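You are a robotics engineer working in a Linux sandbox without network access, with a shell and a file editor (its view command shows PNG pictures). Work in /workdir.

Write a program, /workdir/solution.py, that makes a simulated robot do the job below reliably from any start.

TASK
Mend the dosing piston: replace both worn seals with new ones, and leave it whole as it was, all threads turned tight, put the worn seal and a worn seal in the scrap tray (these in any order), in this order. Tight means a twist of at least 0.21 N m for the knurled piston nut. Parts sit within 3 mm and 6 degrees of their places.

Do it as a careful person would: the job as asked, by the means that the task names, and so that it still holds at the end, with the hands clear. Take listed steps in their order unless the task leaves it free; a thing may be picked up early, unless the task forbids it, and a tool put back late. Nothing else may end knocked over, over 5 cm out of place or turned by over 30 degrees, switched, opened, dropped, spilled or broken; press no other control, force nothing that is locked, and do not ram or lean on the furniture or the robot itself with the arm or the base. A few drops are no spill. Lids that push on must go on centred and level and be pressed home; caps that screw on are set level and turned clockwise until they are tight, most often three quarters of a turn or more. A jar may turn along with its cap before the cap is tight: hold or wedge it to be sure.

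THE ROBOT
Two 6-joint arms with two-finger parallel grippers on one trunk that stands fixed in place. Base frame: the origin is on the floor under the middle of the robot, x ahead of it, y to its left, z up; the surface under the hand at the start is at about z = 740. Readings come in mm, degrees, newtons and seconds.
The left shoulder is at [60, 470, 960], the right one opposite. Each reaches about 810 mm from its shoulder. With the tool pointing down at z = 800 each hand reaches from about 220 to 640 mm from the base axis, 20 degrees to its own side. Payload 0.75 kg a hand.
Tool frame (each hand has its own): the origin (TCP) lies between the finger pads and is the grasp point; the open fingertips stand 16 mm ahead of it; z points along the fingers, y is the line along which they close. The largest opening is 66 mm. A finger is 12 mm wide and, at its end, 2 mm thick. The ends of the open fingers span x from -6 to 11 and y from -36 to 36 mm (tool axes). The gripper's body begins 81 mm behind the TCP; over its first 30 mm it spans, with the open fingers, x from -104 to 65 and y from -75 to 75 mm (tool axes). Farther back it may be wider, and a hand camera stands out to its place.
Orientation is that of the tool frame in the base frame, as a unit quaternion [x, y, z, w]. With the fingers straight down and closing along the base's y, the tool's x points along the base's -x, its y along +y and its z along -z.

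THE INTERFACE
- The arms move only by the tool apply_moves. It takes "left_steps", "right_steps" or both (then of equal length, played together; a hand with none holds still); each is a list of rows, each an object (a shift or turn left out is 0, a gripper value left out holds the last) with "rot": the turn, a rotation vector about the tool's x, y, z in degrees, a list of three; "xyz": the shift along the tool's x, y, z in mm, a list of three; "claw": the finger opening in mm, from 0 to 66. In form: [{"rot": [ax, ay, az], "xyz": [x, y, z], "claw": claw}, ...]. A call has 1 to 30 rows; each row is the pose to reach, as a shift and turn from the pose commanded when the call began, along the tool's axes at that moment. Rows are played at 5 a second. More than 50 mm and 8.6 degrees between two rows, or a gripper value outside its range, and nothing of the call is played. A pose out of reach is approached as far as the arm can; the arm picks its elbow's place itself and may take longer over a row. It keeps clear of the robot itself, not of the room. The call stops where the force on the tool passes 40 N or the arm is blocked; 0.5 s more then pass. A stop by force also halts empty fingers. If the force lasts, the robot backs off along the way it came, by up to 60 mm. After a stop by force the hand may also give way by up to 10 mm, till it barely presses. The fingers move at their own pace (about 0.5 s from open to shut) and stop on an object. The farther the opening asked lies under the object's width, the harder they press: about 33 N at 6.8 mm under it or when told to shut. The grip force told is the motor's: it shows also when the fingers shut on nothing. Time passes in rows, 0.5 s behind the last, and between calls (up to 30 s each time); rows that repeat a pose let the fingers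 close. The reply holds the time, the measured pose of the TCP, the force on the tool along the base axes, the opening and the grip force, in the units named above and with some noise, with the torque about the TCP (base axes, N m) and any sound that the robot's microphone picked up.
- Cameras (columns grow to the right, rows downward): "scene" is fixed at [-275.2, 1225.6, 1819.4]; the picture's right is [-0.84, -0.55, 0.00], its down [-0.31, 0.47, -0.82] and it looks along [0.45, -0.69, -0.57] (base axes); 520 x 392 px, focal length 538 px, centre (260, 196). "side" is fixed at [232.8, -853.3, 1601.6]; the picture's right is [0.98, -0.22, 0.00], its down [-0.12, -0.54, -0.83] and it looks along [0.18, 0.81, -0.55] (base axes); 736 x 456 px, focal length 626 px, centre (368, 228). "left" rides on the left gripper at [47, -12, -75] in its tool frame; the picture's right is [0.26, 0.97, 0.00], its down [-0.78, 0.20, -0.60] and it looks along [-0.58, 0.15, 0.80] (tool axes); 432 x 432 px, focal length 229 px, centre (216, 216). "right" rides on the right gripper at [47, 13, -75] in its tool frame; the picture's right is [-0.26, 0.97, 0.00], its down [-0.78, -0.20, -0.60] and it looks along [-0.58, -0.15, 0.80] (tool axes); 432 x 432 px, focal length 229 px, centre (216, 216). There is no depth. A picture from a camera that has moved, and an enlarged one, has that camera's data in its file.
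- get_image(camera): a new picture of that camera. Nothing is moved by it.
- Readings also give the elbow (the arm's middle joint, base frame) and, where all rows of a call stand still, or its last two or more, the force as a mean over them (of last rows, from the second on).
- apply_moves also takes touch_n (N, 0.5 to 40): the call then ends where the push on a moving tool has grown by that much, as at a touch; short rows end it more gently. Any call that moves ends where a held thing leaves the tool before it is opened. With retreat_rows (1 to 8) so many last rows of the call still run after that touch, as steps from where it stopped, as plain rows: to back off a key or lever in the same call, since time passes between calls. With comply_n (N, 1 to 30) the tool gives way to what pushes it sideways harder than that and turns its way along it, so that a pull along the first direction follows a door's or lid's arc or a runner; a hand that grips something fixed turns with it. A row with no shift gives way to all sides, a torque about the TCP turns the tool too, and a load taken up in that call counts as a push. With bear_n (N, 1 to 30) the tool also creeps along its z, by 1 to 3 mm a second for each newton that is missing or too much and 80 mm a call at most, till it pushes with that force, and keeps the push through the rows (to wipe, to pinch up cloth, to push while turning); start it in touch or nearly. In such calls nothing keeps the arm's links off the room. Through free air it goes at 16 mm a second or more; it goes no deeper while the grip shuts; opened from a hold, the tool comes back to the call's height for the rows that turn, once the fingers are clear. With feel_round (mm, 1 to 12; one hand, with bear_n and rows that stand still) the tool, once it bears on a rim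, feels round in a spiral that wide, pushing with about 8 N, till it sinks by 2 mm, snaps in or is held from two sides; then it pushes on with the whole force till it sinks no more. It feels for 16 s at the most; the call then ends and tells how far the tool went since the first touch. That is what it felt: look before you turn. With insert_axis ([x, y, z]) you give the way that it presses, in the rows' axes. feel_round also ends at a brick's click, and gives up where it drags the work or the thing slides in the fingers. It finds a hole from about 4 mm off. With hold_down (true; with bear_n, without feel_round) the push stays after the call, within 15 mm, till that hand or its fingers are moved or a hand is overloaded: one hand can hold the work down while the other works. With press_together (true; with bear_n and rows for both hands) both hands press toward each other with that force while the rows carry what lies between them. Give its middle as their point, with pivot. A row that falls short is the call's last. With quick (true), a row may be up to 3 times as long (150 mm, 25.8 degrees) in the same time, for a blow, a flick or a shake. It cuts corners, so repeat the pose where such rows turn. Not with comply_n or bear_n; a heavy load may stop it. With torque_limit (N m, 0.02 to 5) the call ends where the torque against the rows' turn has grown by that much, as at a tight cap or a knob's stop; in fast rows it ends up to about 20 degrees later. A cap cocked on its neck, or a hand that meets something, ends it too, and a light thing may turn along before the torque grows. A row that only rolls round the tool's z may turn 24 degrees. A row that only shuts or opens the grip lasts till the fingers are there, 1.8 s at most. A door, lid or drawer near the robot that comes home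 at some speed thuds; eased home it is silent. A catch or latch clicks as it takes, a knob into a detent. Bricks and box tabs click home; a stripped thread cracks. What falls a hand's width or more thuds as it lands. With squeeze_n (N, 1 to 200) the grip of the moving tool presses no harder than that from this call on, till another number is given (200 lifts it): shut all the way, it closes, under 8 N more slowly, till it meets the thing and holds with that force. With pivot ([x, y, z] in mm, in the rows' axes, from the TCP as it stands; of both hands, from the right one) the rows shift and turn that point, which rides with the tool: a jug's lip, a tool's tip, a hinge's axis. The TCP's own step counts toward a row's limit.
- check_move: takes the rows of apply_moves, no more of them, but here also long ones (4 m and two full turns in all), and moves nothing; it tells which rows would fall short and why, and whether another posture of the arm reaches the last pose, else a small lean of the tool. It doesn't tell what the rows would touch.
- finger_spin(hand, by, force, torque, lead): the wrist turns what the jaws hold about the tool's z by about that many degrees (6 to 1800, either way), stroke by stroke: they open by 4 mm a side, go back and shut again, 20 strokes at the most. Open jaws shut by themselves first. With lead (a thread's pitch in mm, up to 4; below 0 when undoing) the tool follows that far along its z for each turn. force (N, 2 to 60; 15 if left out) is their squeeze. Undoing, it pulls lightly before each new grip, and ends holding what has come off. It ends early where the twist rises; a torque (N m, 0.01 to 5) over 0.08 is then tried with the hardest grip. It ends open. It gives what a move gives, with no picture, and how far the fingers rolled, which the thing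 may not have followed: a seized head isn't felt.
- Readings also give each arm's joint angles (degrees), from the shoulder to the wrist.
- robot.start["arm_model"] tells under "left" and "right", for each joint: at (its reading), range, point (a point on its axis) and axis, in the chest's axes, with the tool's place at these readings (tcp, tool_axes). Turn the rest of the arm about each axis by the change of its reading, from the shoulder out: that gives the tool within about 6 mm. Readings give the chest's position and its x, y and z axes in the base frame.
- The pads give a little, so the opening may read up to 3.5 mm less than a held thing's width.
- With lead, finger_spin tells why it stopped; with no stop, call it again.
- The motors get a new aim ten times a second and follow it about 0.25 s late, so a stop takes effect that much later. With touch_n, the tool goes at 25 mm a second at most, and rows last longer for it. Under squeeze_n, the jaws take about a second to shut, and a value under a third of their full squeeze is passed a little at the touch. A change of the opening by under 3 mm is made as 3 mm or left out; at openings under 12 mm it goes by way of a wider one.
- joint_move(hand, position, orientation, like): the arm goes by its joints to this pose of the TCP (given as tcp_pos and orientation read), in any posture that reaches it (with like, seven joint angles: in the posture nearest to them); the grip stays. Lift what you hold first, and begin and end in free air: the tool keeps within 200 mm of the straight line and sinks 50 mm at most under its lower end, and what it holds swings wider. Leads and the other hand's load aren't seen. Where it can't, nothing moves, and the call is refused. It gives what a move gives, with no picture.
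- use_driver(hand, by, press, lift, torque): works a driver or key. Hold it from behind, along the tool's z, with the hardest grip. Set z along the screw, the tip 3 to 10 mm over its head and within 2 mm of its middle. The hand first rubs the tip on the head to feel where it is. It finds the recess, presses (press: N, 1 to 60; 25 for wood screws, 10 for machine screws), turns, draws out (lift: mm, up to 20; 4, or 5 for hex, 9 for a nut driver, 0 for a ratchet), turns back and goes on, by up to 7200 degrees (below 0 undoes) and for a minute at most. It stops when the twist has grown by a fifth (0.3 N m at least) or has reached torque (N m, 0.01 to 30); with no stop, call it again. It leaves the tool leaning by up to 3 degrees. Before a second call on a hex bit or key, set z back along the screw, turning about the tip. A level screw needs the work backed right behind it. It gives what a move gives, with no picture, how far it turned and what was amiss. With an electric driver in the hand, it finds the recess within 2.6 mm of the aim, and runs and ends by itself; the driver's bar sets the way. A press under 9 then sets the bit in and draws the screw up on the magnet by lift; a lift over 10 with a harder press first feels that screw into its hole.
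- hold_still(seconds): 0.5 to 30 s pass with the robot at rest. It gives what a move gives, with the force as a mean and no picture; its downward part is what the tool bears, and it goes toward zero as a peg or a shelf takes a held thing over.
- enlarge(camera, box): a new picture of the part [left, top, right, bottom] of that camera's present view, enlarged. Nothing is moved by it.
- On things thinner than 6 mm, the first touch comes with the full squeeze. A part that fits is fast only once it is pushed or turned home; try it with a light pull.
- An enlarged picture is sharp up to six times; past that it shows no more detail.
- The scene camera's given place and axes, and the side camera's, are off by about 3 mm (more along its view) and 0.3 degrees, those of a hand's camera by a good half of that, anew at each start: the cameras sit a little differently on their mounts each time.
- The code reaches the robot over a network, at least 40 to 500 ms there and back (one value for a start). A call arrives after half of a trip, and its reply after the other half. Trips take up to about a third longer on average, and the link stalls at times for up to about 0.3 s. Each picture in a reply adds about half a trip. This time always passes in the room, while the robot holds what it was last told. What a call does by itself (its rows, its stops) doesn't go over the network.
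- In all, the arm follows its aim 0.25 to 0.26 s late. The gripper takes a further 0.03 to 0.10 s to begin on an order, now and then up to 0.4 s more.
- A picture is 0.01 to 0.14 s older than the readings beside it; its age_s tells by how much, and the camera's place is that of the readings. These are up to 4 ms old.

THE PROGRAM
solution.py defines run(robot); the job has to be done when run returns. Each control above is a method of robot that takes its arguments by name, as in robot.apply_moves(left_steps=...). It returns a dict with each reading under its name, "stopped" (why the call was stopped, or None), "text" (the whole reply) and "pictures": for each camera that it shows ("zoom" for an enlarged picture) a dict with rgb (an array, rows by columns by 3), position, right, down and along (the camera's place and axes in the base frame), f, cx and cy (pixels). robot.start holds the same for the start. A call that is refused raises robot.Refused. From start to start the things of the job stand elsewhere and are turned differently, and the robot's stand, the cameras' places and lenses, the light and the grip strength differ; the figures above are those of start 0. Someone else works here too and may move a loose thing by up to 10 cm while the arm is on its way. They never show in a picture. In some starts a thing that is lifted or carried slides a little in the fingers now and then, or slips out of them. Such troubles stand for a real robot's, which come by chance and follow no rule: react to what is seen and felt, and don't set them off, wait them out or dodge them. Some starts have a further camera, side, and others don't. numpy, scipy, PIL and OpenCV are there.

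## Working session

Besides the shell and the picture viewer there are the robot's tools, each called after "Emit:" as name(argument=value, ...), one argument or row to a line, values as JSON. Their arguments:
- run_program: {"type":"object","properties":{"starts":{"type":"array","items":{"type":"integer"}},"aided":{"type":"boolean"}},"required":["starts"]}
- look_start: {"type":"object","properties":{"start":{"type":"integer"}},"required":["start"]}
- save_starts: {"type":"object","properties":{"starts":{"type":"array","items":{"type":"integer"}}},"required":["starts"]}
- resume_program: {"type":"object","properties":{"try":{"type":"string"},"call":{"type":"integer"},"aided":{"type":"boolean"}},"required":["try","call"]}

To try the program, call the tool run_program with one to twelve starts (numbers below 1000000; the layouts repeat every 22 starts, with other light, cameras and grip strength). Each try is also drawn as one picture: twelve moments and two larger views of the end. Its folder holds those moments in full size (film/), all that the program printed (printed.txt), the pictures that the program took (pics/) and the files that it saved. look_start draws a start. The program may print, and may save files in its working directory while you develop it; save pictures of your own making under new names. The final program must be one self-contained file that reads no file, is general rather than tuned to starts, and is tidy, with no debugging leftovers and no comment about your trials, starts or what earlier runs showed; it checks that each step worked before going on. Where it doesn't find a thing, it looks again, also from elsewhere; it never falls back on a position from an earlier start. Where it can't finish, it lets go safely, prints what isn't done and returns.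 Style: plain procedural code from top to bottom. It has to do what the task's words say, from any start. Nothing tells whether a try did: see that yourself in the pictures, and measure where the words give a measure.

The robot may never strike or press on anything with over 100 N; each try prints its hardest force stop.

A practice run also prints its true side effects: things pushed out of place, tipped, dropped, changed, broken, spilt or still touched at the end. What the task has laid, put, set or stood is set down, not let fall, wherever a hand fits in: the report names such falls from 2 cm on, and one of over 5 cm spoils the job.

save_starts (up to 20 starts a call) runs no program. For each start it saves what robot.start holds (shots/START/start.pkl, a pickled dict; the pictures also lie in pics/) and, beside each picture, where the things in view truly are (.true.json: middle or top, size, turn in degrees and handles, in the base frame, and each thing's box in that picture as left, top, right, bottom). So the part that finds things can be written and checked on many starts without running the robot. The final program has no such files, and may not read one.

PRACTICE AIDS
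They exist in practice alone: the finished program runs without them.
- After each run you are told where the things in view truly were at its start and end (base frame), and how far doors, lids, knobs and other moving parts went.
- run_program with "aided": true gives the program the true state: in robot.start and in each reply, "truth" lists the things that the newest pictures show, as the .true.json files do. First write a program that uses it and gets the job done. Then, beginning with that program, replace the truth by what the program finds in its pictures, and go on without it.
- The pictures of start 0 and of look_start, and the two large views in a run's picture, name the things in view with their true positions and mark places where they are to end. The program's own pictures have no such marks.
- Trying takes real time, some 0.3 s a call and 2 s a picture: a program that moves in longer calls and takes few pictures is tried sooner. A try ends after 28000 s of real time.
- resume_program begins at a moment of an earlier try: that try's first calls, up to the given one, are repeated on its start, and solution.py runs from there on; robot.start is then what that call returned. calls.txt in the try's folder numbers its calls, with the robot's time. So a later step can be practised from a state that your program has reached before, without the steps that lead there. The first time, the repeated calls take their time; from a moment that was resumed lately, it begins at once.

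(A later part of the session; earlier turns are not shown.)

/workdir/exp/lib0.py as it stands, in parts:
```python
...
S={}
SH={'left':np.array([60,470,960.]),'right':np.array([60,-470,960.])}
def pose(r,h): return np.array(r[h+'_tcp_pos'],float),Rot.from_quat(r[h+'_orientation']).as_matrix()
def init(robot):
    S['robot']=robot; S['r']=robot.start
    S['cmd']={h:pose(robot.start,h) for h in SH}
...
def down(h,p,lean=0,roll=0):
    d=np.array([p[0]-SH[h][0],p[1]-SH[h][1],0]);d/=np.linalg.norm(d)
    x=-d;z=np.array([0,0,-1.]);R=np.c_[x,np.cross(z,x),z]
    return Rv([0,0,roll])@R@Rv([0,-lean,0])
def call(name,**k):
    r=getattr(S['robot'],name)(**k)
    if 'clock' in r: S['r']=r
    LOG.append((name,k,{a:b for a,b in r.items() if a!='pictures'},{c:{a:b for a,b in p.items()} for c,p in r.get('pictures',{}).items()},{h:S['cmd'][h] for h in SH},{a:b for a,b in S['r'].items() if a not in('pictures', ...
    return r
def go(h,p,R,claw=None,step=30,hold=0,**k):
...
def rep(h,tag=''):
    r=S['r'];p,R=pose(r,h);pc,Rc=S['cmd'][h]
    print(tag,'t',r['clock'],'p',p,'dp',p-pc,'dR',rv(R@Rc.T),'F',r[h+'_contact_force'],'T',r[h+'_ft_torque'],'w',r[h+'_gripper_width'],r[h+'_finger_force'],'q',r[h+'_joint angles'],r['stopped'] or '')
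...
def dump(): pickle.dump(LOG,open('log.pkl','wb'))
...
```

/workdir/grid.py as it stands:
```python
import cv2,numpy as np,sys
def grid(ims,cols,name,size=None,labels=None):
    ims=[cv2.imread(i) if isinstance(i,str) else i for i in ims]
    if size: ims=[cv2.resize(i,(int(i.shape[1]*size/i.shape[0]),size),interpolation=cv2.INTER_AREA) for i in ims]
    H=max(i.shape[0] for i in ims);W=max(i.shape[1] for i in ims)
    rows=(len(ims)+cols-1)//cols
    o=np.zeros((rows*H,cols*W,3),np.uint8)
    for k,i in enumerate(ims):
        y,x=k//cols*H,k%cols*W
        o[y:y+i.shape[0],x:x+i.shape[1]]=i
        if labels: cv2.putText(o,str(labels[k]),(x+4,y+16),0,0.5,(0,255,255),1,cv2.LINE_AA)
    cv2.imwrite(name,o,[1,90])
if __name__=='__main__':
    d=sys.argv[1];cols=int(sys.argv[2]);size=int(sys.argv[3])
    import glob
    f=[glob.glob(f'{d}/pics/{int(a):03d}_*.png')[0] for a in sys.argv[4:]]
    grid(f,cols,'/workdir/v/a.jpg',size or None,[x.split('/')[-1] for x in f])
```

View /workdir/v/a.jpg

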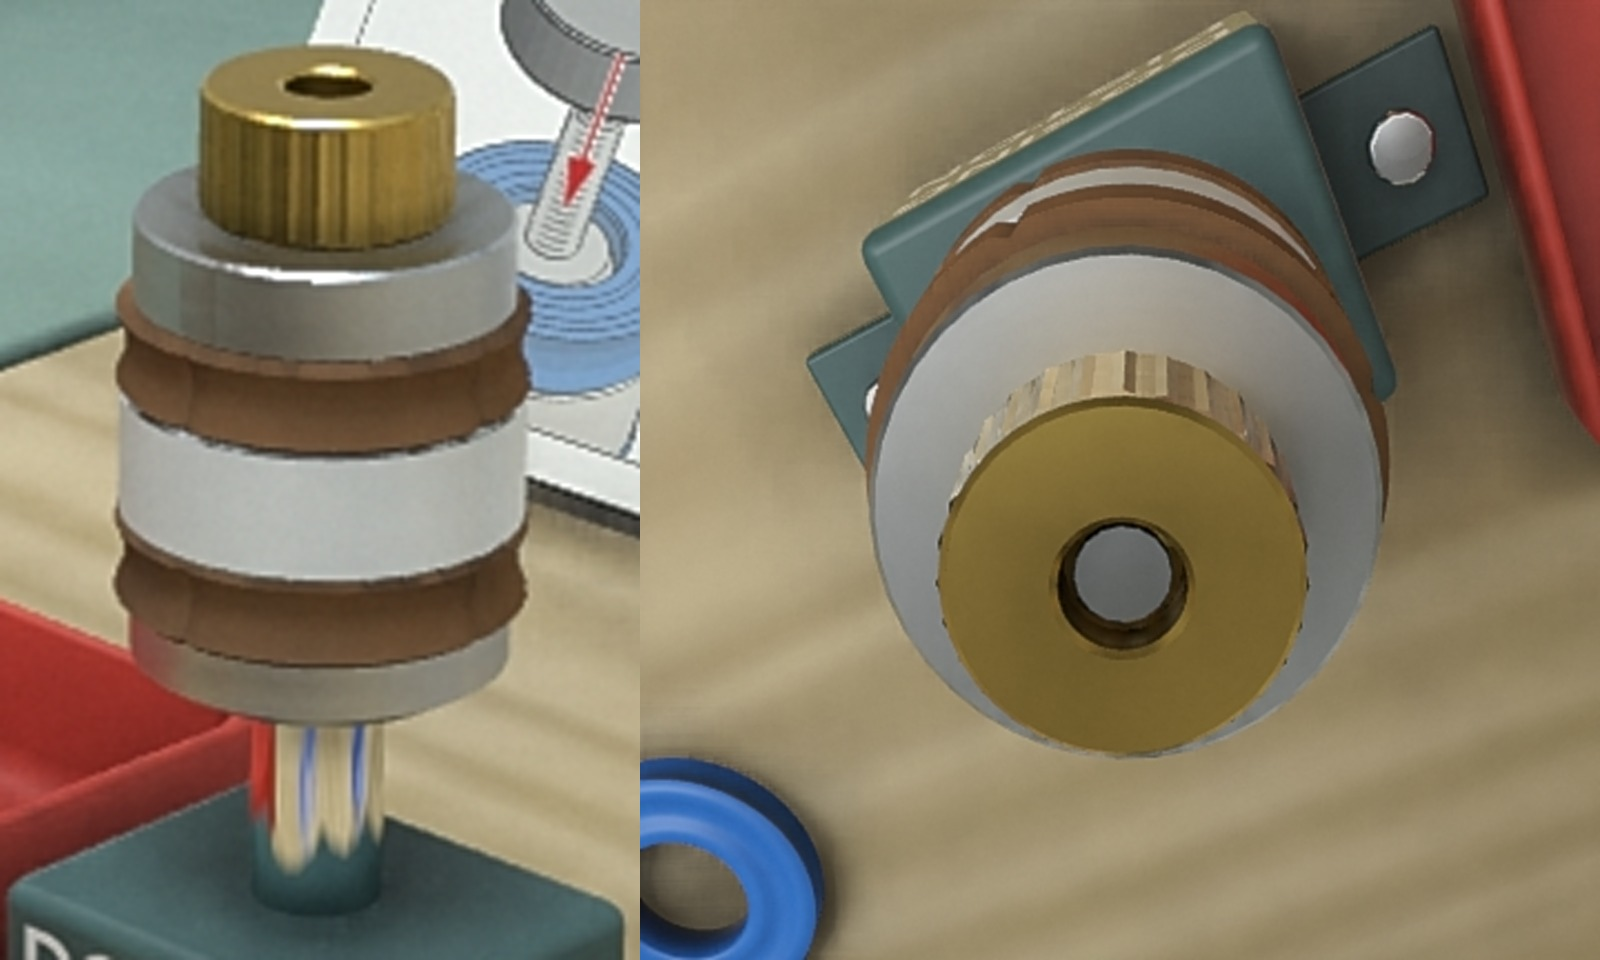

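```bash
cd /workdir; cat > exp/vis0.py <<'E'
import numpy as np, cv2
from scipy.spatial.transform import Rotation as Rot
def Rv(v): return Rot.from_rotvec(np.radians(v)).as_matrix()
def rv(R): return np.degrees(Rot.from_matrix(R).as_rotvec())
def project(c,P):
    d=np.asarray(P,float)-c['position']; z=d@c['along']
    return np.stack([c['cx']-.5+c['f']*(d@c['right'])/z,c['cy']-.5+c['f']*(d@c['down'])/z],-1)
def ray(c,uv):
    uv=np.asarray(uv,float)
    return c['along']+(uv[...,:1]+.5-c['cx'])/c['f']*c['right']+(uv[...,1:]+.5-c['cy'])/c['f']*c['down']
def onplane(c,uv,z):
    d=ray(c,uv); return c['position']+d*((z-c['position'][2])/d[...,2:])
def circle(r,z,n=None):
    n=n or int(max(24,r*3.5)); a=np.arange(n)*2*np.pi/n
    return np.c_[r*np.cos(a),r*np.sin(a),np.full(n,z),-np.sin(a),np.cos(a),np.zeros(n)]
def line(a,b,step=2.5):
    a=np.array(a,float);b=np.array(b,float);L=np.linalg.norm(b-a);n=int(L/step)+1
    t=(np.arange(n)+.5)/n
    return np.c_[a+t[:,None]*(b-a),np.tile((b-a)/L,(n,1))]
def hidden(P,eye,rings,boxes=()):
    d=eye-P; out=np.zeros(len(P),bool); dz=np.where(np.abs(d[:,2])<1e-9,1e-9,d[:,2])
    for r,ri,z0,z1 in rings:
        ta=(z0-P[:,2])/dz;tb=(z1-P[:,2])/dz
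        t0=np.clip(np.minimum(ta,tb),0,1);t1=np.clip(np.maximum(ta,tb),0,1)
        tm=np.clip(-(P[:,:2]*d[:,:2]).sum(1)/((d[:,:2]**2).sum(1)+1e-9),t0,t1)
        rad=lambda t:np.hypot(*(P[:,:2]+t[:,None]*d[:,:2]).T)
        out|=(t1>t0+1e-4)&(rad(tm)<r-.05)&(np.maximum(rad(t0),rad(t1))>ri+.05)
    for lo,hi in boxes:
        dd=np.where(np.abs(d)<1e-9,1e-9,d)
        ta=(np.array(lo)+.05-P)/dd;tb=(np.array(hi)-.05-P)/dd
        out|=np.maximum(np.minimum(ta,tb).max(1),0)<np.minimum(np.maximum(ta,tb).min(1),1)
    return out
def feat(pic,s=0.8):
    return cv2.GaussianBlur(np.log(pic['rgb'].astype(np.float32)+25),(0,0),s)
def sample(im,uv):
    return cv2.remap(im,uv[...,0].astype(np.float32),uv[...,1].astype(np.float32),cv2.INTER_LINEAR,borderMode=cv2.BORDER_REPLICATE)
def visible(pic,model,c,R,mask=None):
    E=model['edges']; eye=R.T@(pic['position']-c)
    ok=~hidden(E[:,:3],eye,model['rings'],model.get('boxes',()))
    P=E[:,:3]@R.T+c; uv=project(pic,P); t=project(pic,P+.1*E[:,3:6]@R.T)-uv
    t/=np.linalg.norm(t,axis=1)[:,None]; H,W=pic['rgb'].shape[:2]
    ok&=(uv>3).all(1)&(uv[:,0]<W-4)&(uv[:,1]<H-4)
    if mask is not None: ok[ok]&=~mask[uv[ok,1].round().astype(int),uv[ok,0].round().astype(int)]
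    return np.flatnonzero(ok),uv[ok],np.c_[t[ok,1],-t[ok,0]]
def match(F,uv,n,L):
    s=np.arange(-L-1,L+1.01,.5); t=np.c_[-n[:,1],n[:,0]]
    pr=sum(sample(F,uv[:,None]+s[None,:,None]*n[:,None]+k*t[:,None]) for k in(-2,-1,0,1,2))/5
    g=pr[:,2:]-pr[:,:-2]; m=g.mean(2,keepdims=True)
    g=np.sqrt(m[...,0]**2+3*((g-m)**2).sum(2)); s=s[1:-1]
    pk=np.zeros_like(g); pk[:,1:-1]=np.where((g[:,1:-1]>=g[:,2:])&(g[:,1:-1]>g[:,:-2]),g[:,1:-1],0)
    j=np.argmax(pk/(pk+.12)*np.exp(-.5*(s/(.6*L))**2),1).clip(1,len(s)-2); i=np.arange(len(j))
    a,b,c=g[i,j-1],g[i,j],g[i,j+1]
    off=s[j]+.25*np.clip((a-c)/np.minimum(a-2*b+c,-1e-6),-1,1)
    st=pk[i,j]
    return off,st**2/(st**2+.035**2)
def refine(pic,F,model,c,R,Ls=(8,6,4,3,2.5,2.5),mask=None,prior=None):
    c0,R0=c,R
    for L in Ls:
        idx,uv,n=visible(pic,model,c,R,mask)
        if len(idx)<8: return c,R,0,None
        off,w=match(F,uv,n,L); tgt=uv+off[:,None]*n; X=model['edges'][idx,:3]
        for it in range(4):
            Q=X@R.T; u=project(pic,Q+c); e=((tgt-u)*n).sum(1)
            Jp=np.stack([((project(pic,Q+c+.01*a)-u)*n).sum(1)/.01 for a in np.eye(3)],1)
            Jm=np.c_[Jp,np.radians(np.cross(Q,Jp))]
            ww=w/(1+(e/(.22*L))**2)
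            sg=np.array(prior if prior is not None else [30,30,30,10,10,10.])
            A=Jm.T@(Jm*ww[:,None])/4+np.diag(1/sg**2)
            d=np.linalg.solve(A,Jm.T@(ww*e)/4+np.r_[c0-c,rv(R0@R.T)]/sg**2)
            c=c+d[:3];R=Rv(d[3:])@R
    return c,R,float((w*np.exp(-.5*(e/.8)**2)).mean()),dict(idx=idx,tgt=tgt,n=n,w=ww,e=e,sd=np.sqrt(np.diag(np.linalg.inv(A))))
def search(pic,model,c,R,spread,mask=None,N=3000,keep=4,seed=0):
    rng=np.random.default_rng(seed); spread=np.array(spread,float)
    idx,uv,n=visible(pic,model,c,R,mask); X=model['edges'][idx,:3]
    px=pic['f']/((c-pic['position'])@pic['along'])
    D=np.zeros((1,6)); H,W=pic['rgb'].shape[:2]
    for k,(sh,blur) in enumerate(((1,.8),(.3,.6),(.12,.35),(.05,.2))):
        s=max(1,blur*px); F=feat(pic,s)
        gx=cv2.Sobel(F,-1,1,0)*s/8;gy=cv2.Sobel(F,-1,0,1)*s/8
        def dot(a,b): ma=a.mean(2);mb=b.mean(2); return ma*mb+3*((a*b).sum(2)-3*ma*mb)
        A,B,C=dot(gx,gx),dot(gx,gy),dot(gy,gy); m=A+C+.03**2
        T=np.dstack([(A-C)/m,2*B/m])
        D=np.vstack([D,D[rng.integers(len(D),size=N)]+rng.uniform(-1,1,(N,6))*spread*sh])
        Rs=Rot.from_rotvec(np.radians(D[:,3:])).as_matrix()@R
        u=project(pic,np.einsum('kij,nj->kni',Rs,X)+c+D[:,None,:3])
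        t=sample(T,u)
        sc=(t[...,0]*(n[:,0]**2-n[:,1]**2)+t[...,1]*2*n[:,0]*n[:,1]).mean(1)
        D=D[np.argsort(-sc)[:(60,30,15,keep)[k]]]
    return [(c+d[:3],Rv(d[3:])@R) for d in D]
def draw(pic,model,c,R,k=2,info=None):
    im=cv2.resize(pic['rgb'][:,:,::-1],None,fx=k,fy=k,interpolation=cv2.INTER_CUBIC)
    idx,uv,n=visible(pic,model,c,R)
    for u in uv: cv2.circle(im,tuple((((u+.5)*k-.5)*16).astype(int)),16,(0,255,0),-1,cv2.LINE_AA,4)
    return im
E
cat > an2.py <<'E'
import pickle,sys,time
sys.path.insert(0,'exp')
from vis0 import *
from grid import grid
np.set_printoptions(precision=2,suppress=True,linewidth=200)
L=pickle.load(open('runs/004_start4/log.pkl','rb'))
M=dict(edges=np.vstack([circle(14.9,-.8),circle(5.2,-.8),circle(15,-16),circle(22.2,-16),circle(25,-28),circle(25,-37),circle(25,-55),circle(25,-64),circle(23,-72.5)]),
 rings=[(14.9,5.2,-16,-.8),(23,0,-27,-16.8),(25,0,-28.5,-27.5),(24.5,0,-54,-38),(25,0,-37.5,-36.5),(25,0,-55.5,-54.5),(25,0,-64.5,-63.5),(23,0,-72.5,-28)])
ims=[]
for n,k,r,pics,cmd,rd in L:
    if n=='enlarge' and k['camera']=='left':
        pic=pics['zoom']; t=time.time()
        P=np.array([442,113,880.])
        F=feat(pic)
        res=[refine(pic,F,M,c,R,(4,3,2.5,2.5)) for c,R in search(pic,M,P,np.eye(3),[10,10,10,6,6,0])]
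        c,R,q,info=max(res,key=lambda x:x[2])
        print(c-P,rv(R),round(q,2),[round(x[2],2) for x in res],info['sd'],round(time.time()-t,2),rd['left_joint angles'])
        ims.append(draw(pic,M,c,R))
grid(ims[:1]+ims[3:4]+ims[-2:],2,'v/a.jpg')
E
python3 an2.py
```

```text
[ 0.18 -2.01  4.43] [-0.11 -2.31  0.01] 0.66 [0.66, 0.66, 0.66, 0.66] [0.1  0.08 0.3  0.42 0.13 9.99] 0.48 [43.3, 37.0, 0.0, 59.5, 0.0, 83.9, 0.2]
[-0.09 -2.14  4.24] [-0.11 -2.27 -0.02] 0.66 [0.66, 0.66, 0.66, 0.66] [0.1  0.08 0.31 0.42 0.13 9.99] 0.39 [43.2, 37.3, 0.0, 60.6, 0.0, 83.5, 0.2]
[-1.24 -3.27  4.39] [ 0.08 -2.21 -0.04] 0.63 [0.63, 0.63, 0.62, 0.62] [0.1  0.07 0.3  0.41 0.12 9.99] 0.38 [43.2, 37.2, 0.0, 60.5, 0.1, 83.6, 44.4]
[-0.66 -4.73  4.12] [ 0.24 -1.9  -0.06] 0.64 [0.64, 0.63, 0.63, 0.63] [0.07 0.09 0.26 0.35 0.14 9.99] 0.39 [43.1, 37.2, 0.0, 60.4, 0.1, 83.1, 89.4]
[ 1.5  -1.75  3.82] [-0.28 -2.2   0.01] 0.71 [0.71, 0.71, 0.71, 0.71] [0.07 0.1  0.25 0.4  0.14 9.99] 0.38 [43.1, 37.2, 0.0, 60.1, 0.1, 83.8, -44.7]
[ 2.7  -2.59  3.89] [-0.83 -1.2  -0.04] 0.55 [0.55, 0.55, 0.55, 0.55] [ 0.09  0.11  0.25  0.27  0.22 10.  ] 0.39 [43.1, 37.2, 0.0, 60.2, 0.1, 83.3, -89.7]
[-0.31 -2.01  4.19] [-0.12 -2.26 -0.01] 0.66 [0.66, 0.65, 0.65, 0.66] [0.1  0.08 0.32 0.42 0.13 9.99] 0.39 [43.1, 37.2, 0.0, 60.3, 0.1, 83.6, -0.7]
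[-0.53 -1.6   4.09] [ 0.13 -2.48 -0.02] 0.7 [0.7, 0.7, 0.7, 0.7] [0.15 0.12 0.35 0.46 0.16 9.99] 0.37 [43.1, 30.3, 0.0, 73.4, 0.0, 67.9, -0.3]
[-1.45 -1.43  4.65] [ 0.37 -2.7  -0.04] 0.72 [0.72, 0.72, 0.72, 0.72] [0.14 0.12 0.27 0.49 0.15 9.99] 0.37 [43.2, 24.1, 0.0, 85.3, 0.0, 52.1, -0.1]
[-2.99 -1.33  4.99] [ 0.45 -3.09 -0.01] 0.65 [0.65, 0.65, 0.65, 0.65] [0.16 0.13 0.24 0.57 0.27 9.99] 0.31 [43.2, 19.4, 0.0, 95.5, 0.0, 36.8, -0.2]
```

View /workdir/v/a.jpg

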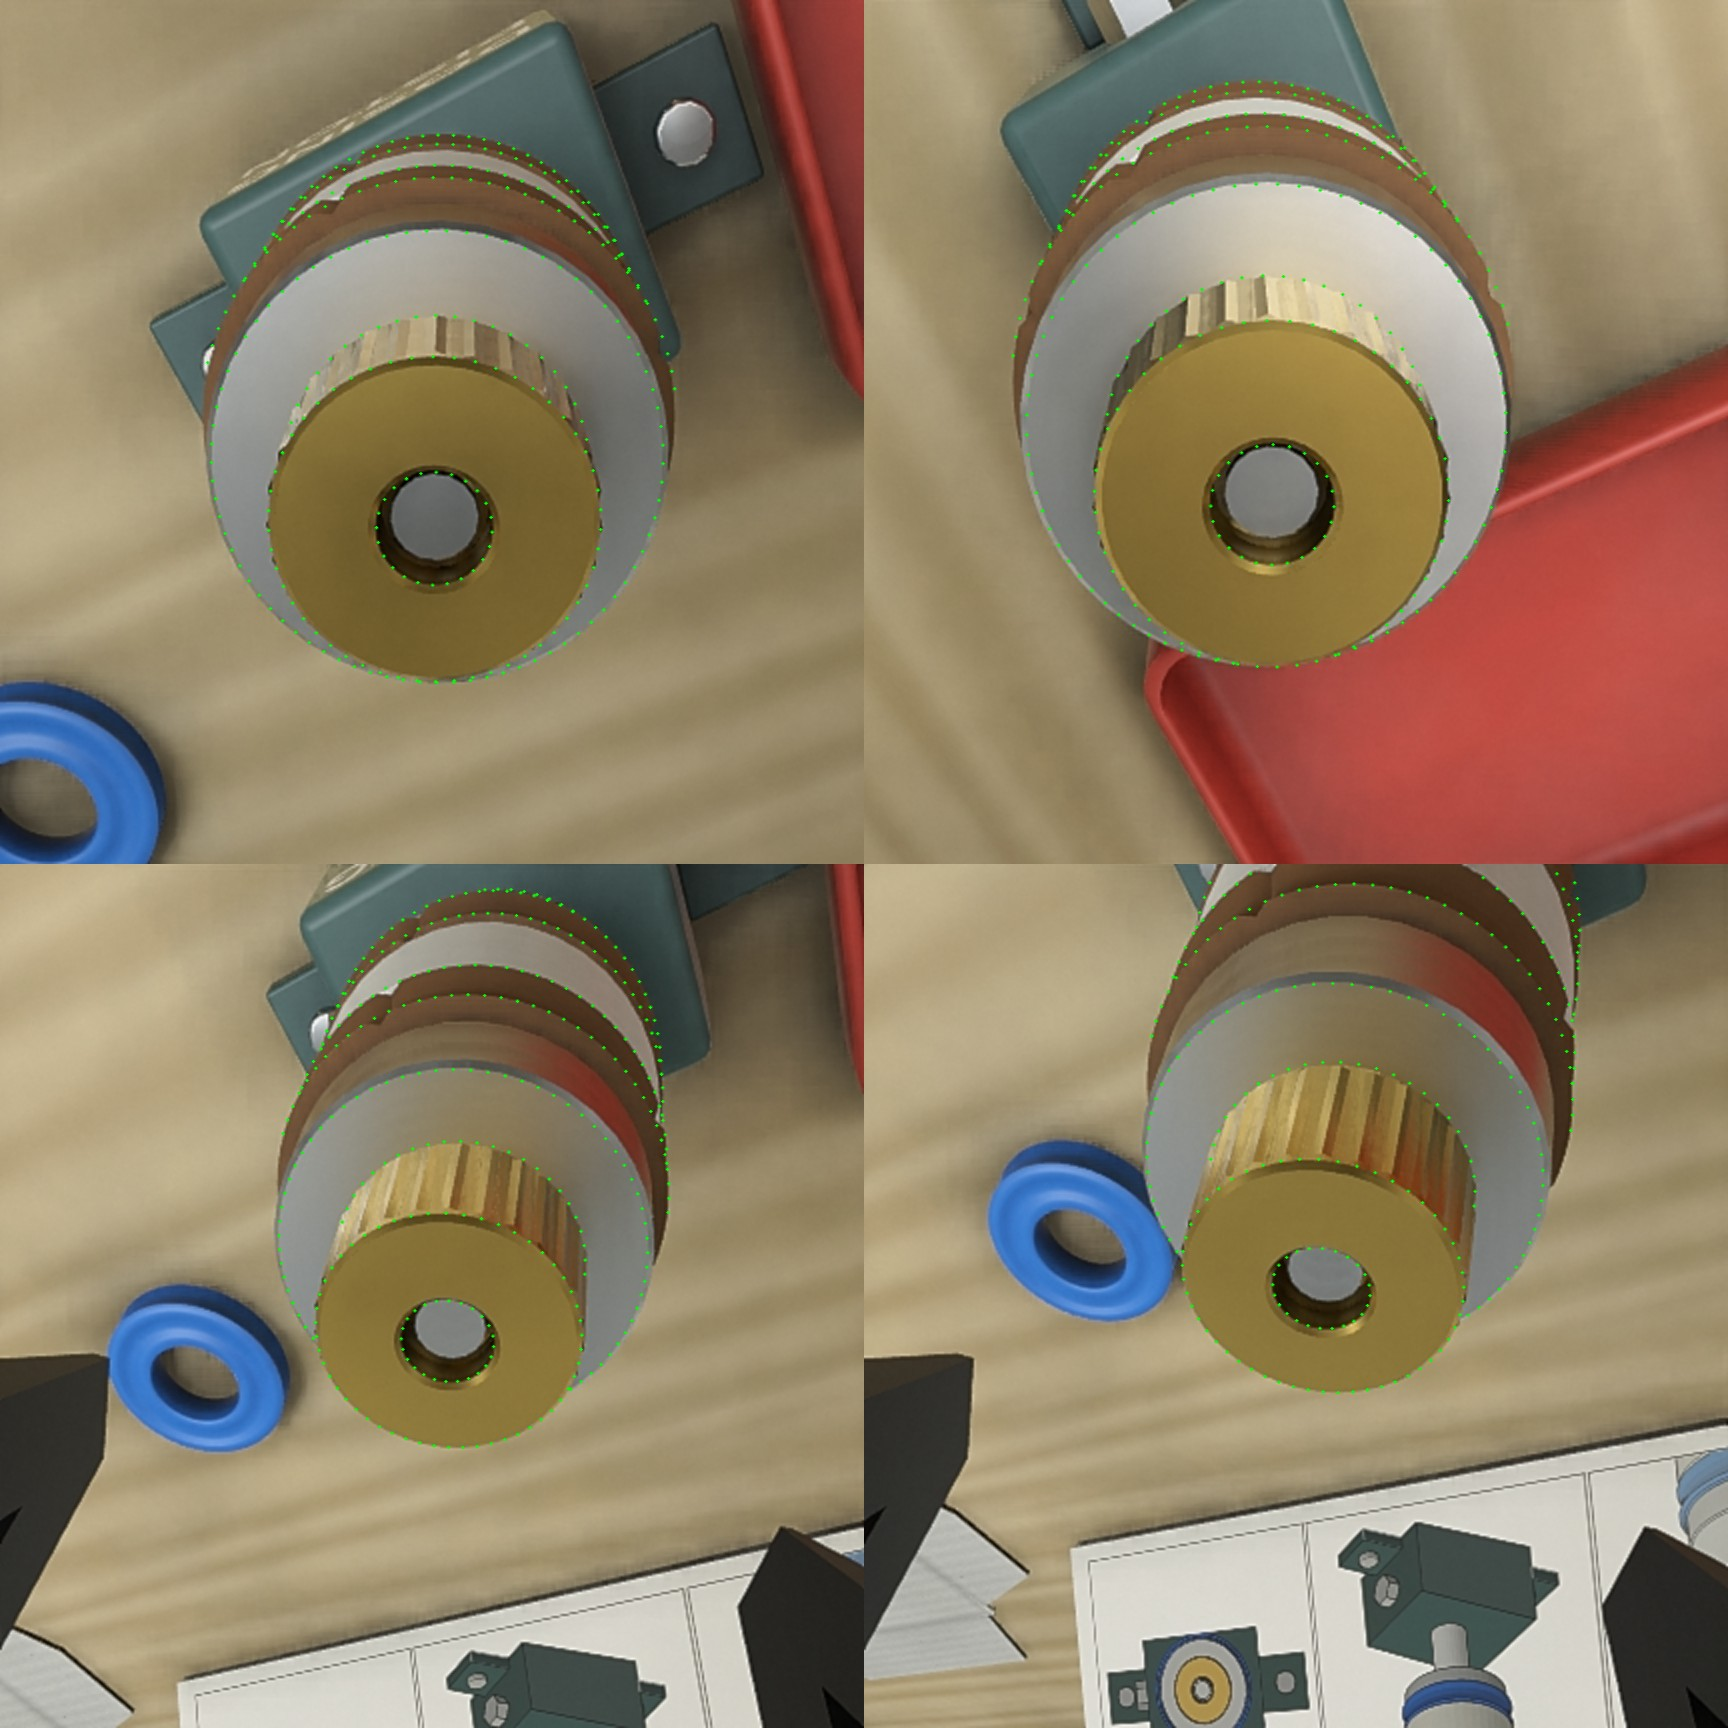

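```bash
cd /workdir; cat > exp/lib1.py <<'E'
J=[0,1,3,4,5,6]
class Arm:
    def __init__(s,start,h):
        m=start['arm_model'][h]
        s.at=np.array(m['at'])[J]; s.pt=np.array(m['point'])[J]+[0,0,960]; s.ax=np.array(m['axis'])[J]; s.ax/=np.linalg.norm(s.ax,axis=1)[:,None]
        s.p=np.array(m['tcp'])+[0,0,960]; s.R=Rot.from_matrix(np.array(m['tool_axes']).T).as_matrix()
    def fk(s,q,jac=False):
        A=np.eye(3);t=np.zeros(3);ax=[];pt=[]
        for j in range(6):
            ax.append(A@s.ax[j]);pt.append(A@s.pt[j]+t)
            B=Rv(s.ax[j]*(q[j]-s.at[j]))
            t=t+A@(s.pt[j]-B@s.pt[j]);A=A@B
        p=A@s.p+t;R=A@s.R
        if jac:
            ax=np.array(ax);pt=np.array(pt)
            return p,R,np.vstack([np.radians(np.cross(ax,p-pt)).T,ax.T])
        return p,R
    def ik(s,p,R,q):
        q=np.array(q,float)
        for i in range(50):
            p0,R0,Jm=s.fk(q,True)
            e=np.r_[p-p0,rv(R@R0.T)]
            d=np.linalg.solve(Jm,e); m=np.abs(d).max()+1e-12
            q+=d*min(1,10/m)
            if m<1e-4: break
        return q
def setup(robot,arm_start=None):
    init(robot)
    S['arm']={h:Arm(arm_start or robot.start,h) for h in SH}
    S['edge']={h:np.array([[.35,1.8,-.1,.2,.85,.28],[-.3,.2,-1.25,-.2,.45,-.28]]) for h in SH}
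def qnow(h):
    r=S['r']; q=np.array(r[h+'_joint angles'])[J]; p,R=pose(r,h)
    p0,R0,Jm=S['arm'][h].fk(q,True)
    W=np.array([10,10,10,15,15,15.])
    d=np.linalg.lstsq(np.vstack([Jm*W[:,None],np.eye(6)*20]),np.r_[np.r_[p-p0,rv(R@R0.T)]*W,np.zeros(6)],rcond=None)[0]
    return q+d
def servo(h,p,R,n=4,tol=.5,verbose=True,**k):
    A=S['arm'][h]; E=S['edge'][h]
    for i in range(n):
        q=qnow(h); qt=A.ik(p,R,q); d=qt-q
        pn,Rn=pose(S['r'],h)
        if np.linalg.norm(pn-p)<tol and np.linalg.norm(rv(Rn@R.T))<.4: break
        mv=np.abs(d)>[.04,.05,.08,.08,.08,.2]
        qc=np.where(mv,qt-np.where(d>0,E[1],E[0]),q-E.mean(0))
        go(h,*A.fk(qc),**k)
        q2=qnow(h); e=q2-qc
        for j in range(6):
            if mv[j]:
                s=int(d[j]>0); moved=(q2[j]-q[j])*np.sign(d[j])>.07
                de=e[j]-E[s,j]
                E[s,j]+=de*(.8 if moved else 1)
                if abs(d[j])>3: E[1-s,j]+=de*.5
        if verbose: print('   servo',i,'err',pose(S['r'],h)[0]-p,'d',d,'res',q2-qt,'E',E[0],E[1])
def zoom_at(cam,P,half,c=None):
    if c is None: c=camera(cam)
    u=project(c,P)+.5; r=max(half*c['f']/((P-c['position'])@c['along']),c['cy']/6)
    u=np.clip(u,r,np.array([c['cx'],c['cy']])*2-r)
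    return call('enlarge',camera=cam,box=[int(u[0]-r),int(u[1]-r),int(u[0]+r),int(u[1]+r)])['pictures']['zoom']
def camera(cam):
    if cam not in SH: return S['cams'][cam]
    p,R=pose(S['r'],cam); s=1 if cam=='left' else -1
    return dict(position=p+R@[47,-12.5*s,-75],right=R@[.255*s,.967,0],down=R@[-.776,.204*s,-.597],along=R@[-.577,.152*s,.802],f=229.2,cx=216,cy=216)
def fit(pic,M,c,R,spread):
    F=feat(pic)
    res=[refine(pic,F,M,c,R,(4,3,2.5,2.5)) for c,R in search(pic,M,c,R,spread)]
    return max(res,key=lambda x:x[2])
FULL=dict(edges=np.vstack([circle(14.9,-.8),circle(5.2,-.8),circle(15,-16),circle(22.2,-16),circle(25,-28),circle(25,-37),circle(25,-55),circle(25,-64),circle(23,-72.5)]),
 rings=[(14.9,5.2,-16,-.8),(23,0,-27,-16.8),(25,0,-28.5,-27.5),(24.5,0,-54,-38),(25,0,-37.5,-36.5),(25,0,-55.5,-54.5),(25,0,-64.5,-63.5),(23,0,-72.5,-28)])
def level(R):
    z=R[:,2]; a=np.cross([0,0,1],z); return Rv(a/np.linalg.norm(a)*np.degrees(np.arccos(z[2])))
E
cat > exp/e2.py <<'E'
def run(robot):
    setup(robot); h='left'; S['cams']=robot.start['pictures']
    P=np.array([442,113,880.])
    go('right',[300,-300,1050],S['cmd']['right'][1])
    R=down(h,P)
    servo(h,P+[0,0,50],R)
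    c,A,q,_=fit(zoom_at(h,P-[0,0,30],50),FULL,P,np.eye(3),[10,10,10,6,6,0]); A=level(A); print(c,rv(A),q)
    servo(h,c+A@[0,0,30],A@R)
    c,A,q,_=fit(zoom_at(h,c-[0,0,25],45),FULL,c,A,[3,3,3,2,2,0]); A=level(A); print(c,rv(A),q)
    servo(h,c+A@[0,0,3],A@R,claw=45)
    c2,A2,q,_=fit(zoom_at(h,c-[0,0,10],45),FULL,c,A,[3,3,3,2,2,0]); print(c2,rv(A2),q)
    zoom_at('scene',P,45)
    rep(h)
    for i in range(6):
        r=call('finger_spin',hand=h,by=-720,lead=-1.5,force=30,torque=0.6); print(r['text'].split('clock')[0],'|',r['text'].split('chest axes')[1][50:]); rep(h)
        zoom_at('scene',P,45)
        if r[h+'_gripper_width']<31: break
    print(r['text'])
    zoom_at(h,pose(r,h)[0],45)
    dump()
E
cat exp/lib0.py exp/vis0.py exp/lib1.py exp/e2.py > solution.py
```

```text
(no output)
```

Emit:
run_program(
  starts=[4],
  aided=true,
)

```text
start 4: the program ran to its end; ended at 277 s after 28 calls; force stops 0; side effects: dp plate is still touched; dp nut is still touched; picture: runs/005_start4/film.png
truly, at the start (base frame, mm): new seal middle [324.0, 54.0, 745.0], turned 142.0 degrees; guide ring middle [442.0, 113.0, 834.0], turned -90.0 degrees; new seal middle [502.0, -10.0, 745.0], turned 66.0 degrees; follower plate middle [442.0, 113.0, 858.0], turned -90.0 degrees; knurled piston nut middle [442.0, 113.0, 872.0], turned -90.0 degrees; worn seal middle [442.0, 113.0, 820.0], turned -90.0 degrees; worn seal middle [442.0, 113.0, 847.0], turned -90.0 degrees; scrap top [426.0, 218.0, 744.0], turned -92.0 degrees; white spares box left front ear middle [330.0, -165.0, 741.0], turned to -0.0 degrees (shut 90.0, open 0.0); white spares box left side middle [422.0, -165.0, 741.0], turned to -0.0 degrees (shut 90.0, open 0.0); white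 spares box left back ear middle [514.0, -165.0, 741.0], turned to 0.0 degrees (shut 90.0, open 0.0); white spares box front wall middle [330.0, -272.0, 741.0], turned to -0.0 degrees (shut 90.0, open 0.0); white spares box wall top middle [301.0, -272.0, 741.0], turned to -0.0 degrees (shut 90.0, open 0.0); white spares box inner wall middle [273.0, -272.0, 741.0], turned to -0.0 degrees (shut 90.0, open 0.0); white spares box middle [422.0, -272.0, 741.0], turned -90.0 degrees; white spares box back wall middle [515.0, -272.0, 741.0], turned to -0.0 degrees (shut 90.0, open 0.0)
truly, at the end (base frame, mm): new seal middle [324.0, 54.0, 745.0], turned 142.0 degrees; guide ring middle [442.0, 113.0, 834.0], turned -87.0 degrees; new seal middle [502.0, -10.0, 745.0], turned 66.0 degrees; follower plate middle [442.0, 112.0, 859.0], turned 94.0 degrees; knurled piston nut middle [442.0, 113.0, 879.0], turned -130.0 degrees; worn seal middle [442.0, 113.0, 821.0], turned -87.0 degrees; worn seal middle [442.0, 112.0, 848.0], turned -84.0 degrees; scrap top [426.0, 218.0, 744.0], turned -92.0 degrees; scrap tray middle [426.0, 218.0, 754.0], turned -92.0 degrees; piston leaflet middle [721.0, 95.0, 873.0], turned -90.0 degrees; white spares box wall top middle [301.0, -272.0, 741.0], turned to -0.0 degrees (shut 90.0, open 0.0); coil plug middle [377.0, 393.0, 754.0], turned -90.0 degrees; white spares box inner wall middle [273.0, -272.0, 741.0], turned to -0.0 degrees (shut 90.0, open 0.0); white spares box front wall middle [330.0, -272.0, 741.0], turned to -0.0 degrees (shut 90.0, open 0.0); white spares box left side middle [422.0, -165.0, 741.0], turned to -0.0 degrees (shut 90.0, open 0.0); white spares box right front ear middle [330.0, -379.0, 741.0], turned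 to -0.0 degrees (shut 90.0, open 0.0)
truly, parts that move: white spares box left front ear turns from 90 (shut) to 0 (open) degrees: -0 at the start, -0 to -0 on the way, -0 at the end; white spares box left side turns from 90 (shut) to 0 (open) degrees: -0 at the start, -0 to -0 on the way, -0 at the end; white spares box left back ear turns from 90 (shut) to 0 (open) degrees: 0 at the start, 0 to 0 on the way, 0 at the end; white spares box front wall turns from 90 (shut) to 0 (open) degrees: -0 at the start, -0 to -0 on the way, -0 at the end; white spares box wall top turns from 90 (shut) to 0 (open) degrees: -0 at the start, -0 to -0 on the way, -0 at the end; white spares box inner wall turns from 90 (shut) to 0 (open) degrees: -0 at the start, -0 to -0 on the way, -0 at the end; white spares box back wall turns from 90 (shut) to 0 (open) degrees: -0 at the start, -0 to -0 on the way, -0 at the end; white spares box right front ear turns from 90 (shut) to 0 (open) degrees: -0 at the start, -0 to -0 on the way, -0 at the end
7, -1.7, 73.4, 1.2] 
 | 0]]
fingers rolled: -720.0
strokes: 6
 t 92.3 p [444.9 105.9 890.5] dp [  2.61  -5.15 -11.32] dR [-0.35  0.09  6.35] F [-1.0, 0.3, -0.8] T [0.0, -0.06, 0.02] w 66.0 0.0 q [44.1, 36.8, 0.0, 67.7, -1.8, 72.1, 8.1] 
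 | 0]]
fingers rolled: -500.0
strokes: 4
 t 159.2 p [439.2 113.8 882.4] dp [ -3.09   2.75 -19.42] dR [ -9.09   3.99 148.51] F [-0.2, -1.1, -0.2] T [-0.03, -0.02, -0.01] w 66.0 0.1 q [43.5, 35.1, 0.0, 72.3, -0.9, 69.0, 149.6] 
 | 0]]
fingers rolled: -720.0
strokes: 5
 t 262.2 p [437.2 108.7 878.6] dp [ -5.09  -2.35 -23.22] dR [-4.28  2.36 59.76] F [-1.9, 1.5, -0.3] T [-0.05, -0.05, -0.01] w 66.0 0.0 q [43.9, 35.8, 0.0, 71.8, -0.4, 68.9, 61.1] 
 | 01, 0.0001, 1.0]]
fingers rolled: 0.0
strokes: 0
stopped: the jaws are shut, and hold nothing
 t 271.7 p [434.6 110.  879.1] dp [ -7.69  -1.05 -22.72] dR [-3.51  2.32 59.32] F [-4.2, 3.3, 2.4] T [0.18, 0.02, 0.0] w 34.4 32.8 q [44.1, 35.7, 0.0, 71.8, -0.7, 69.7, 60.9] the jaws are shut, and hold nothing
 | 01, 0.0001, 1.0]]
fingers rolled: 0.0
strokes: 0
stopped: the jaws are shut, and hold nothing
 t 274.0 p [434.2 109.9 879.1] dp [ -8.09  -1.15 -22.72] dR [-3.51  2.32 59.32] F [-4.4, 3.1, 2.3] T [0.18, 0.02, -0.01] w 34.2 32.7 q [44.2, 35.7, 0.0, 71.8, -0.7, 69.7, 60.9] the jaws are shut, and hold nothing
 | 01, 0.0001, 1.0]]
fingers rolled: 0.0
strokes: 0
stopped: the jaws are shut, and hold nothing
 t 276.3 p [434.1 109.9 879.1] dp [ -8.19  -1.15 -22.72] dR [-3.51  2.32 59.32] F [-4.0, 3.2, 2.4] T [0.17, 0.06, 0.02] w 34.2 33.0 q [44.2, 35.7, 0.0, 71.8, -0.7, 69.7, 60.9] the jaws are shut, and hold nothing
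clock: 276.3
left_tcp_pos: [434.1, 109.9, 879.1]
left_orientation: [-0.144, 0.989, -0.016, 0.02]
left_contact_force: [-4.0, 3.2, 2.4]
left_mean force: [-4.04, 2.92, 1.95]
left_ft_torque: [0.17, 0.06, 0.02]
left_gripper_width: 34.2
left_finger_force: 33.0
left_joint angles: [44.2, 35.7, 0.0, 71.8, -0.7, 69.7, 60.9]
left_elbow: [220.0, 314.2, 1169.2]
right_tcp_pos: [298.4, -300.5, 1049.6]
right_orientation: [-0.005, 1.0, -0.003, -0.008]
right_contact_force: [-0.5, 0.7, -0.3]
right_mean force: [0.0, 0.12, 0.04]
right_ft_torque: [-0.02, 0.01, 0.01]
right_gripper_width: 66.0
right_finger_force: 0.0
right_joint angles: [35.2, -11.9, 0.0, 105.1, 0.3, 87.8, 34.6]
right_elbow: [57.0, -472.1, 1266.0]
chest position: [-0.2, 0.0, 959.7]
chest axes: [[1.0, 0.0, 0.0001], [0.0, 1.0, -0.0001], [-0.0001, 0.0001, 1.0]]
fingers rolled: 0.0
strokes: 0
stopped: the jaws are shut, and hold nothing
```

```bash
cd /workdir; head -24 runs/005_start4/printed.txt | cut -c1-260; cat runs/005_start4/calls.txt | tr '\n' ';'; ls runs/005_start4/pics | grep png | tr '\n' ' '; python3 - <<'E'
import glob
from grid import grid
f=sorted(glob.glob('runs/005_start4/pics/*zoom.png'))
grid(f[1:7]+f[-2:],4,'v/a.jpg',392,[x[-12:] for x in f[1:7]+f[-2:]])
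E
```

```text
   servo 0 err [ 0.2 -1.   1.6] d [ -5.85  39.65 -14.5   -0.02 -26.19 -48.77] res [ 0.03 -0.04 -0.24  0.08  0.06  0.04] E [ 0.38  1.78 -0.29  0.2   0.9   0.31] [-0.28  0.17 -1.37 -0.2   0.48 -0.26]
   servo 1 err [-1.   0.  -1.8] d [-0.03  0.04  0.24 -0.08 -0.06 -0.04] res [ 0.03  0.13  0.11  0.11  0.06 -0.13] E [ 0.38  1.78 -0.29  0.31  0.9   0.31] [-0.28  0.17 -1.28 -0.2   0.48 -0.26]
   servo 2 err [0.2 0.1 0.7] d [-0.03 -0.13 -0.11 -0.11 -0.06  0.13] res [ 0.05 -0.19  0.2  -0.2  -0.23 -0.16] E [ 0.38  1.63 -0.09  0.16  0.9   0.31] [-0.28  0.17 -1.28 -0.2   0.48 -0.26]
   servo 3 err [ 0.1 -1.3  1.6] d [-0.05  0.19 -0.2   0.2   0.23  0.16] res [ 0.02 -0.1  -0.14  0.21 -0.08 -0.14] E [ 0.39  1.63 -0.2   0.16  0.9   0.31] [-0.28  0.09 -1.28 -0.03  0.41 -0.26]
[441.95 110.98 884.54] [-0.09 -2.33  0.  ] 0.6616012153819725
   servo 0 err [-0.93 -0.63 -2.11] d [ 0.83 -0.66  4.5  -1.8  -5.25  1.3 ] res [ 0.05  0.27 -0.07  0.18  0.1   0.1 ] E [ 0.39  1.84 -0.24  0.3   0.98  0.31] [-0.24  0.09 -1.33 -0.03  0.46 -0.18]
   servo 1 err [0.17 0.27 0.29] d [-0.05 -0.27  0.07 -0.18 -0.1  -0.1 ] res [ 0.04 -0.07  0.07 -0.2  -0.06  0.08] E [ 0.43  1.79 -0.24  0.14  0.93  0.31] [-0.24  0.09 -1.33 -0.03  0.46 -0.18]
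[441.47 111.09 884.27] [-0.   -2.28  0.  ] 0.6620697530519255
   servo 0 err [-0.85  1.91 -3.67] d [-0.08  1.61  2.54  0.14 -3.99  0.  ] res [-0.17 -0.1   0.9   0.23 -0.65 -0.02] E [ 0.3   1.79 -0.24  0.14  0.41  0.31] [-0.24  0.02 -0.61  0.15  0.14 -0.18]
   servo 1 err [-1.35  1.41 -2.77] d [ 0.17  0.1  -0.9  -0.23  0.65  0.02] res [ 0.05  0.11  0.34 -0.15  0.05 -0.  ] E [0.3  1.79 0.03 0.02 0.41 0.31] [-0.2   0.11 -0.61  0.15  0.18 -0.18]
   servo 2 err [ 0.25 -0.49  0.63] d [-0.05 -0.11 -0.34  0.15 -0.05  0.  ] res [ 0.04  0.14 -0.38 -0.04  0.35 -0.2 ] E [ 0.33  1.93 -0.27  0.02  0.41  0.31] [-0.2   0.11 -0.61  0.12  0.18 -0.18]
   servo 3 err [ 1.45 -1.09  4.03] d [-0.04 -0.14  0.38  0.04 -0.35  0.2 ] res [-0.   -0.35 -0.16 -0.05 -0.17  0.  ] E [ 0.33  1.66 -0.27  0.02  0.27  0.31] [-0.2   0.11 -0.74  0.12  0.18 -0.18]
[440.53 110.77 883.77] [-0.01 -2.23  0.21] 0.6837181645915781
 t 14.2 p [442.8 110.  891.3] dp [  0.51  -1.05 -10.52] dR [ 0.66  0.83 -0.19] F [3.3, -4.3, -1.1] T [0.05, 0.03, -0.03] w 45.0 0.1 q [43.9, 36.6, 0.0, 67.7, -1.7, 73.4, 1.2] 
 | 0]]
fingers rolled: -720.0
strokes: 6
 t 92.3 p [444.9 105.9 890.5] dp [  2.61  -5.15 -11.32] dR [-0.35  0.09  6.35] F [-1.0, 0.3, -0.8] T [0.0, -0.06, 0.02] w 66.0 0.0 q [44.1, 36.8, 0.0, 67.7, -1.8, 72.1, 8.1] 
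 | 0]]
fingers rolled: -500.0
strokes: 4
 t 159.2 p [439.2 113.8 882.4] dp [ -3.09   2.75 -19.42] dR [ -9.09   3.99 148.51] F [-0.2, -1.1, -0.2] T [-0.03, -0.02, -0.01] w 66.0 0.1 q [43.5, 35.1, 0.0, 72.3, -0.9, 69.0, 149.6] 
 | 0]]
fingers rolled: -720.0
1 2.4 s apply_moves;2 5.2 s apply_moves;3 6.0 s apply_moves;4 6.8 s apply_moves;5 7.6 s apply_moves;6 7.7 s enlarge;7 9.0 s apply_moves;8 9.8 s apply_moves;9 9.9 s enlarge;10 11.7 s apply_moves;11 12.6 s apply_moves;12 13.4 s apply_moves;13 14.2 s apply_moves;14 14.3 s enlarge;15 14.9 s enlarge;16 92.3 s finger_spin;17 92.4 s enlarge;18 159.2 s finger_spin;19 159.3 s enlarge;20 262.2 s finger_spin;21 262.3 s enlarge;22 271.7 s finger_spin;23 271.8 s enlarge;24 274.0 s finger_spin;25 274.1 s enlarge;26 276.3 s finger_spin;27 276.4 s enlarge;28 276.6 s enlarge;000_left.png 000_right.png 000_scene.png 000_side.png 007_zoom.png 010_zoom.png 016_zoom.png 017_zoom.png 020_zoom.png 023_zoom.png 026_zoom.png 028_zoom.png 030_zoom.png 033_zoom.png 034_zoom.png 
```

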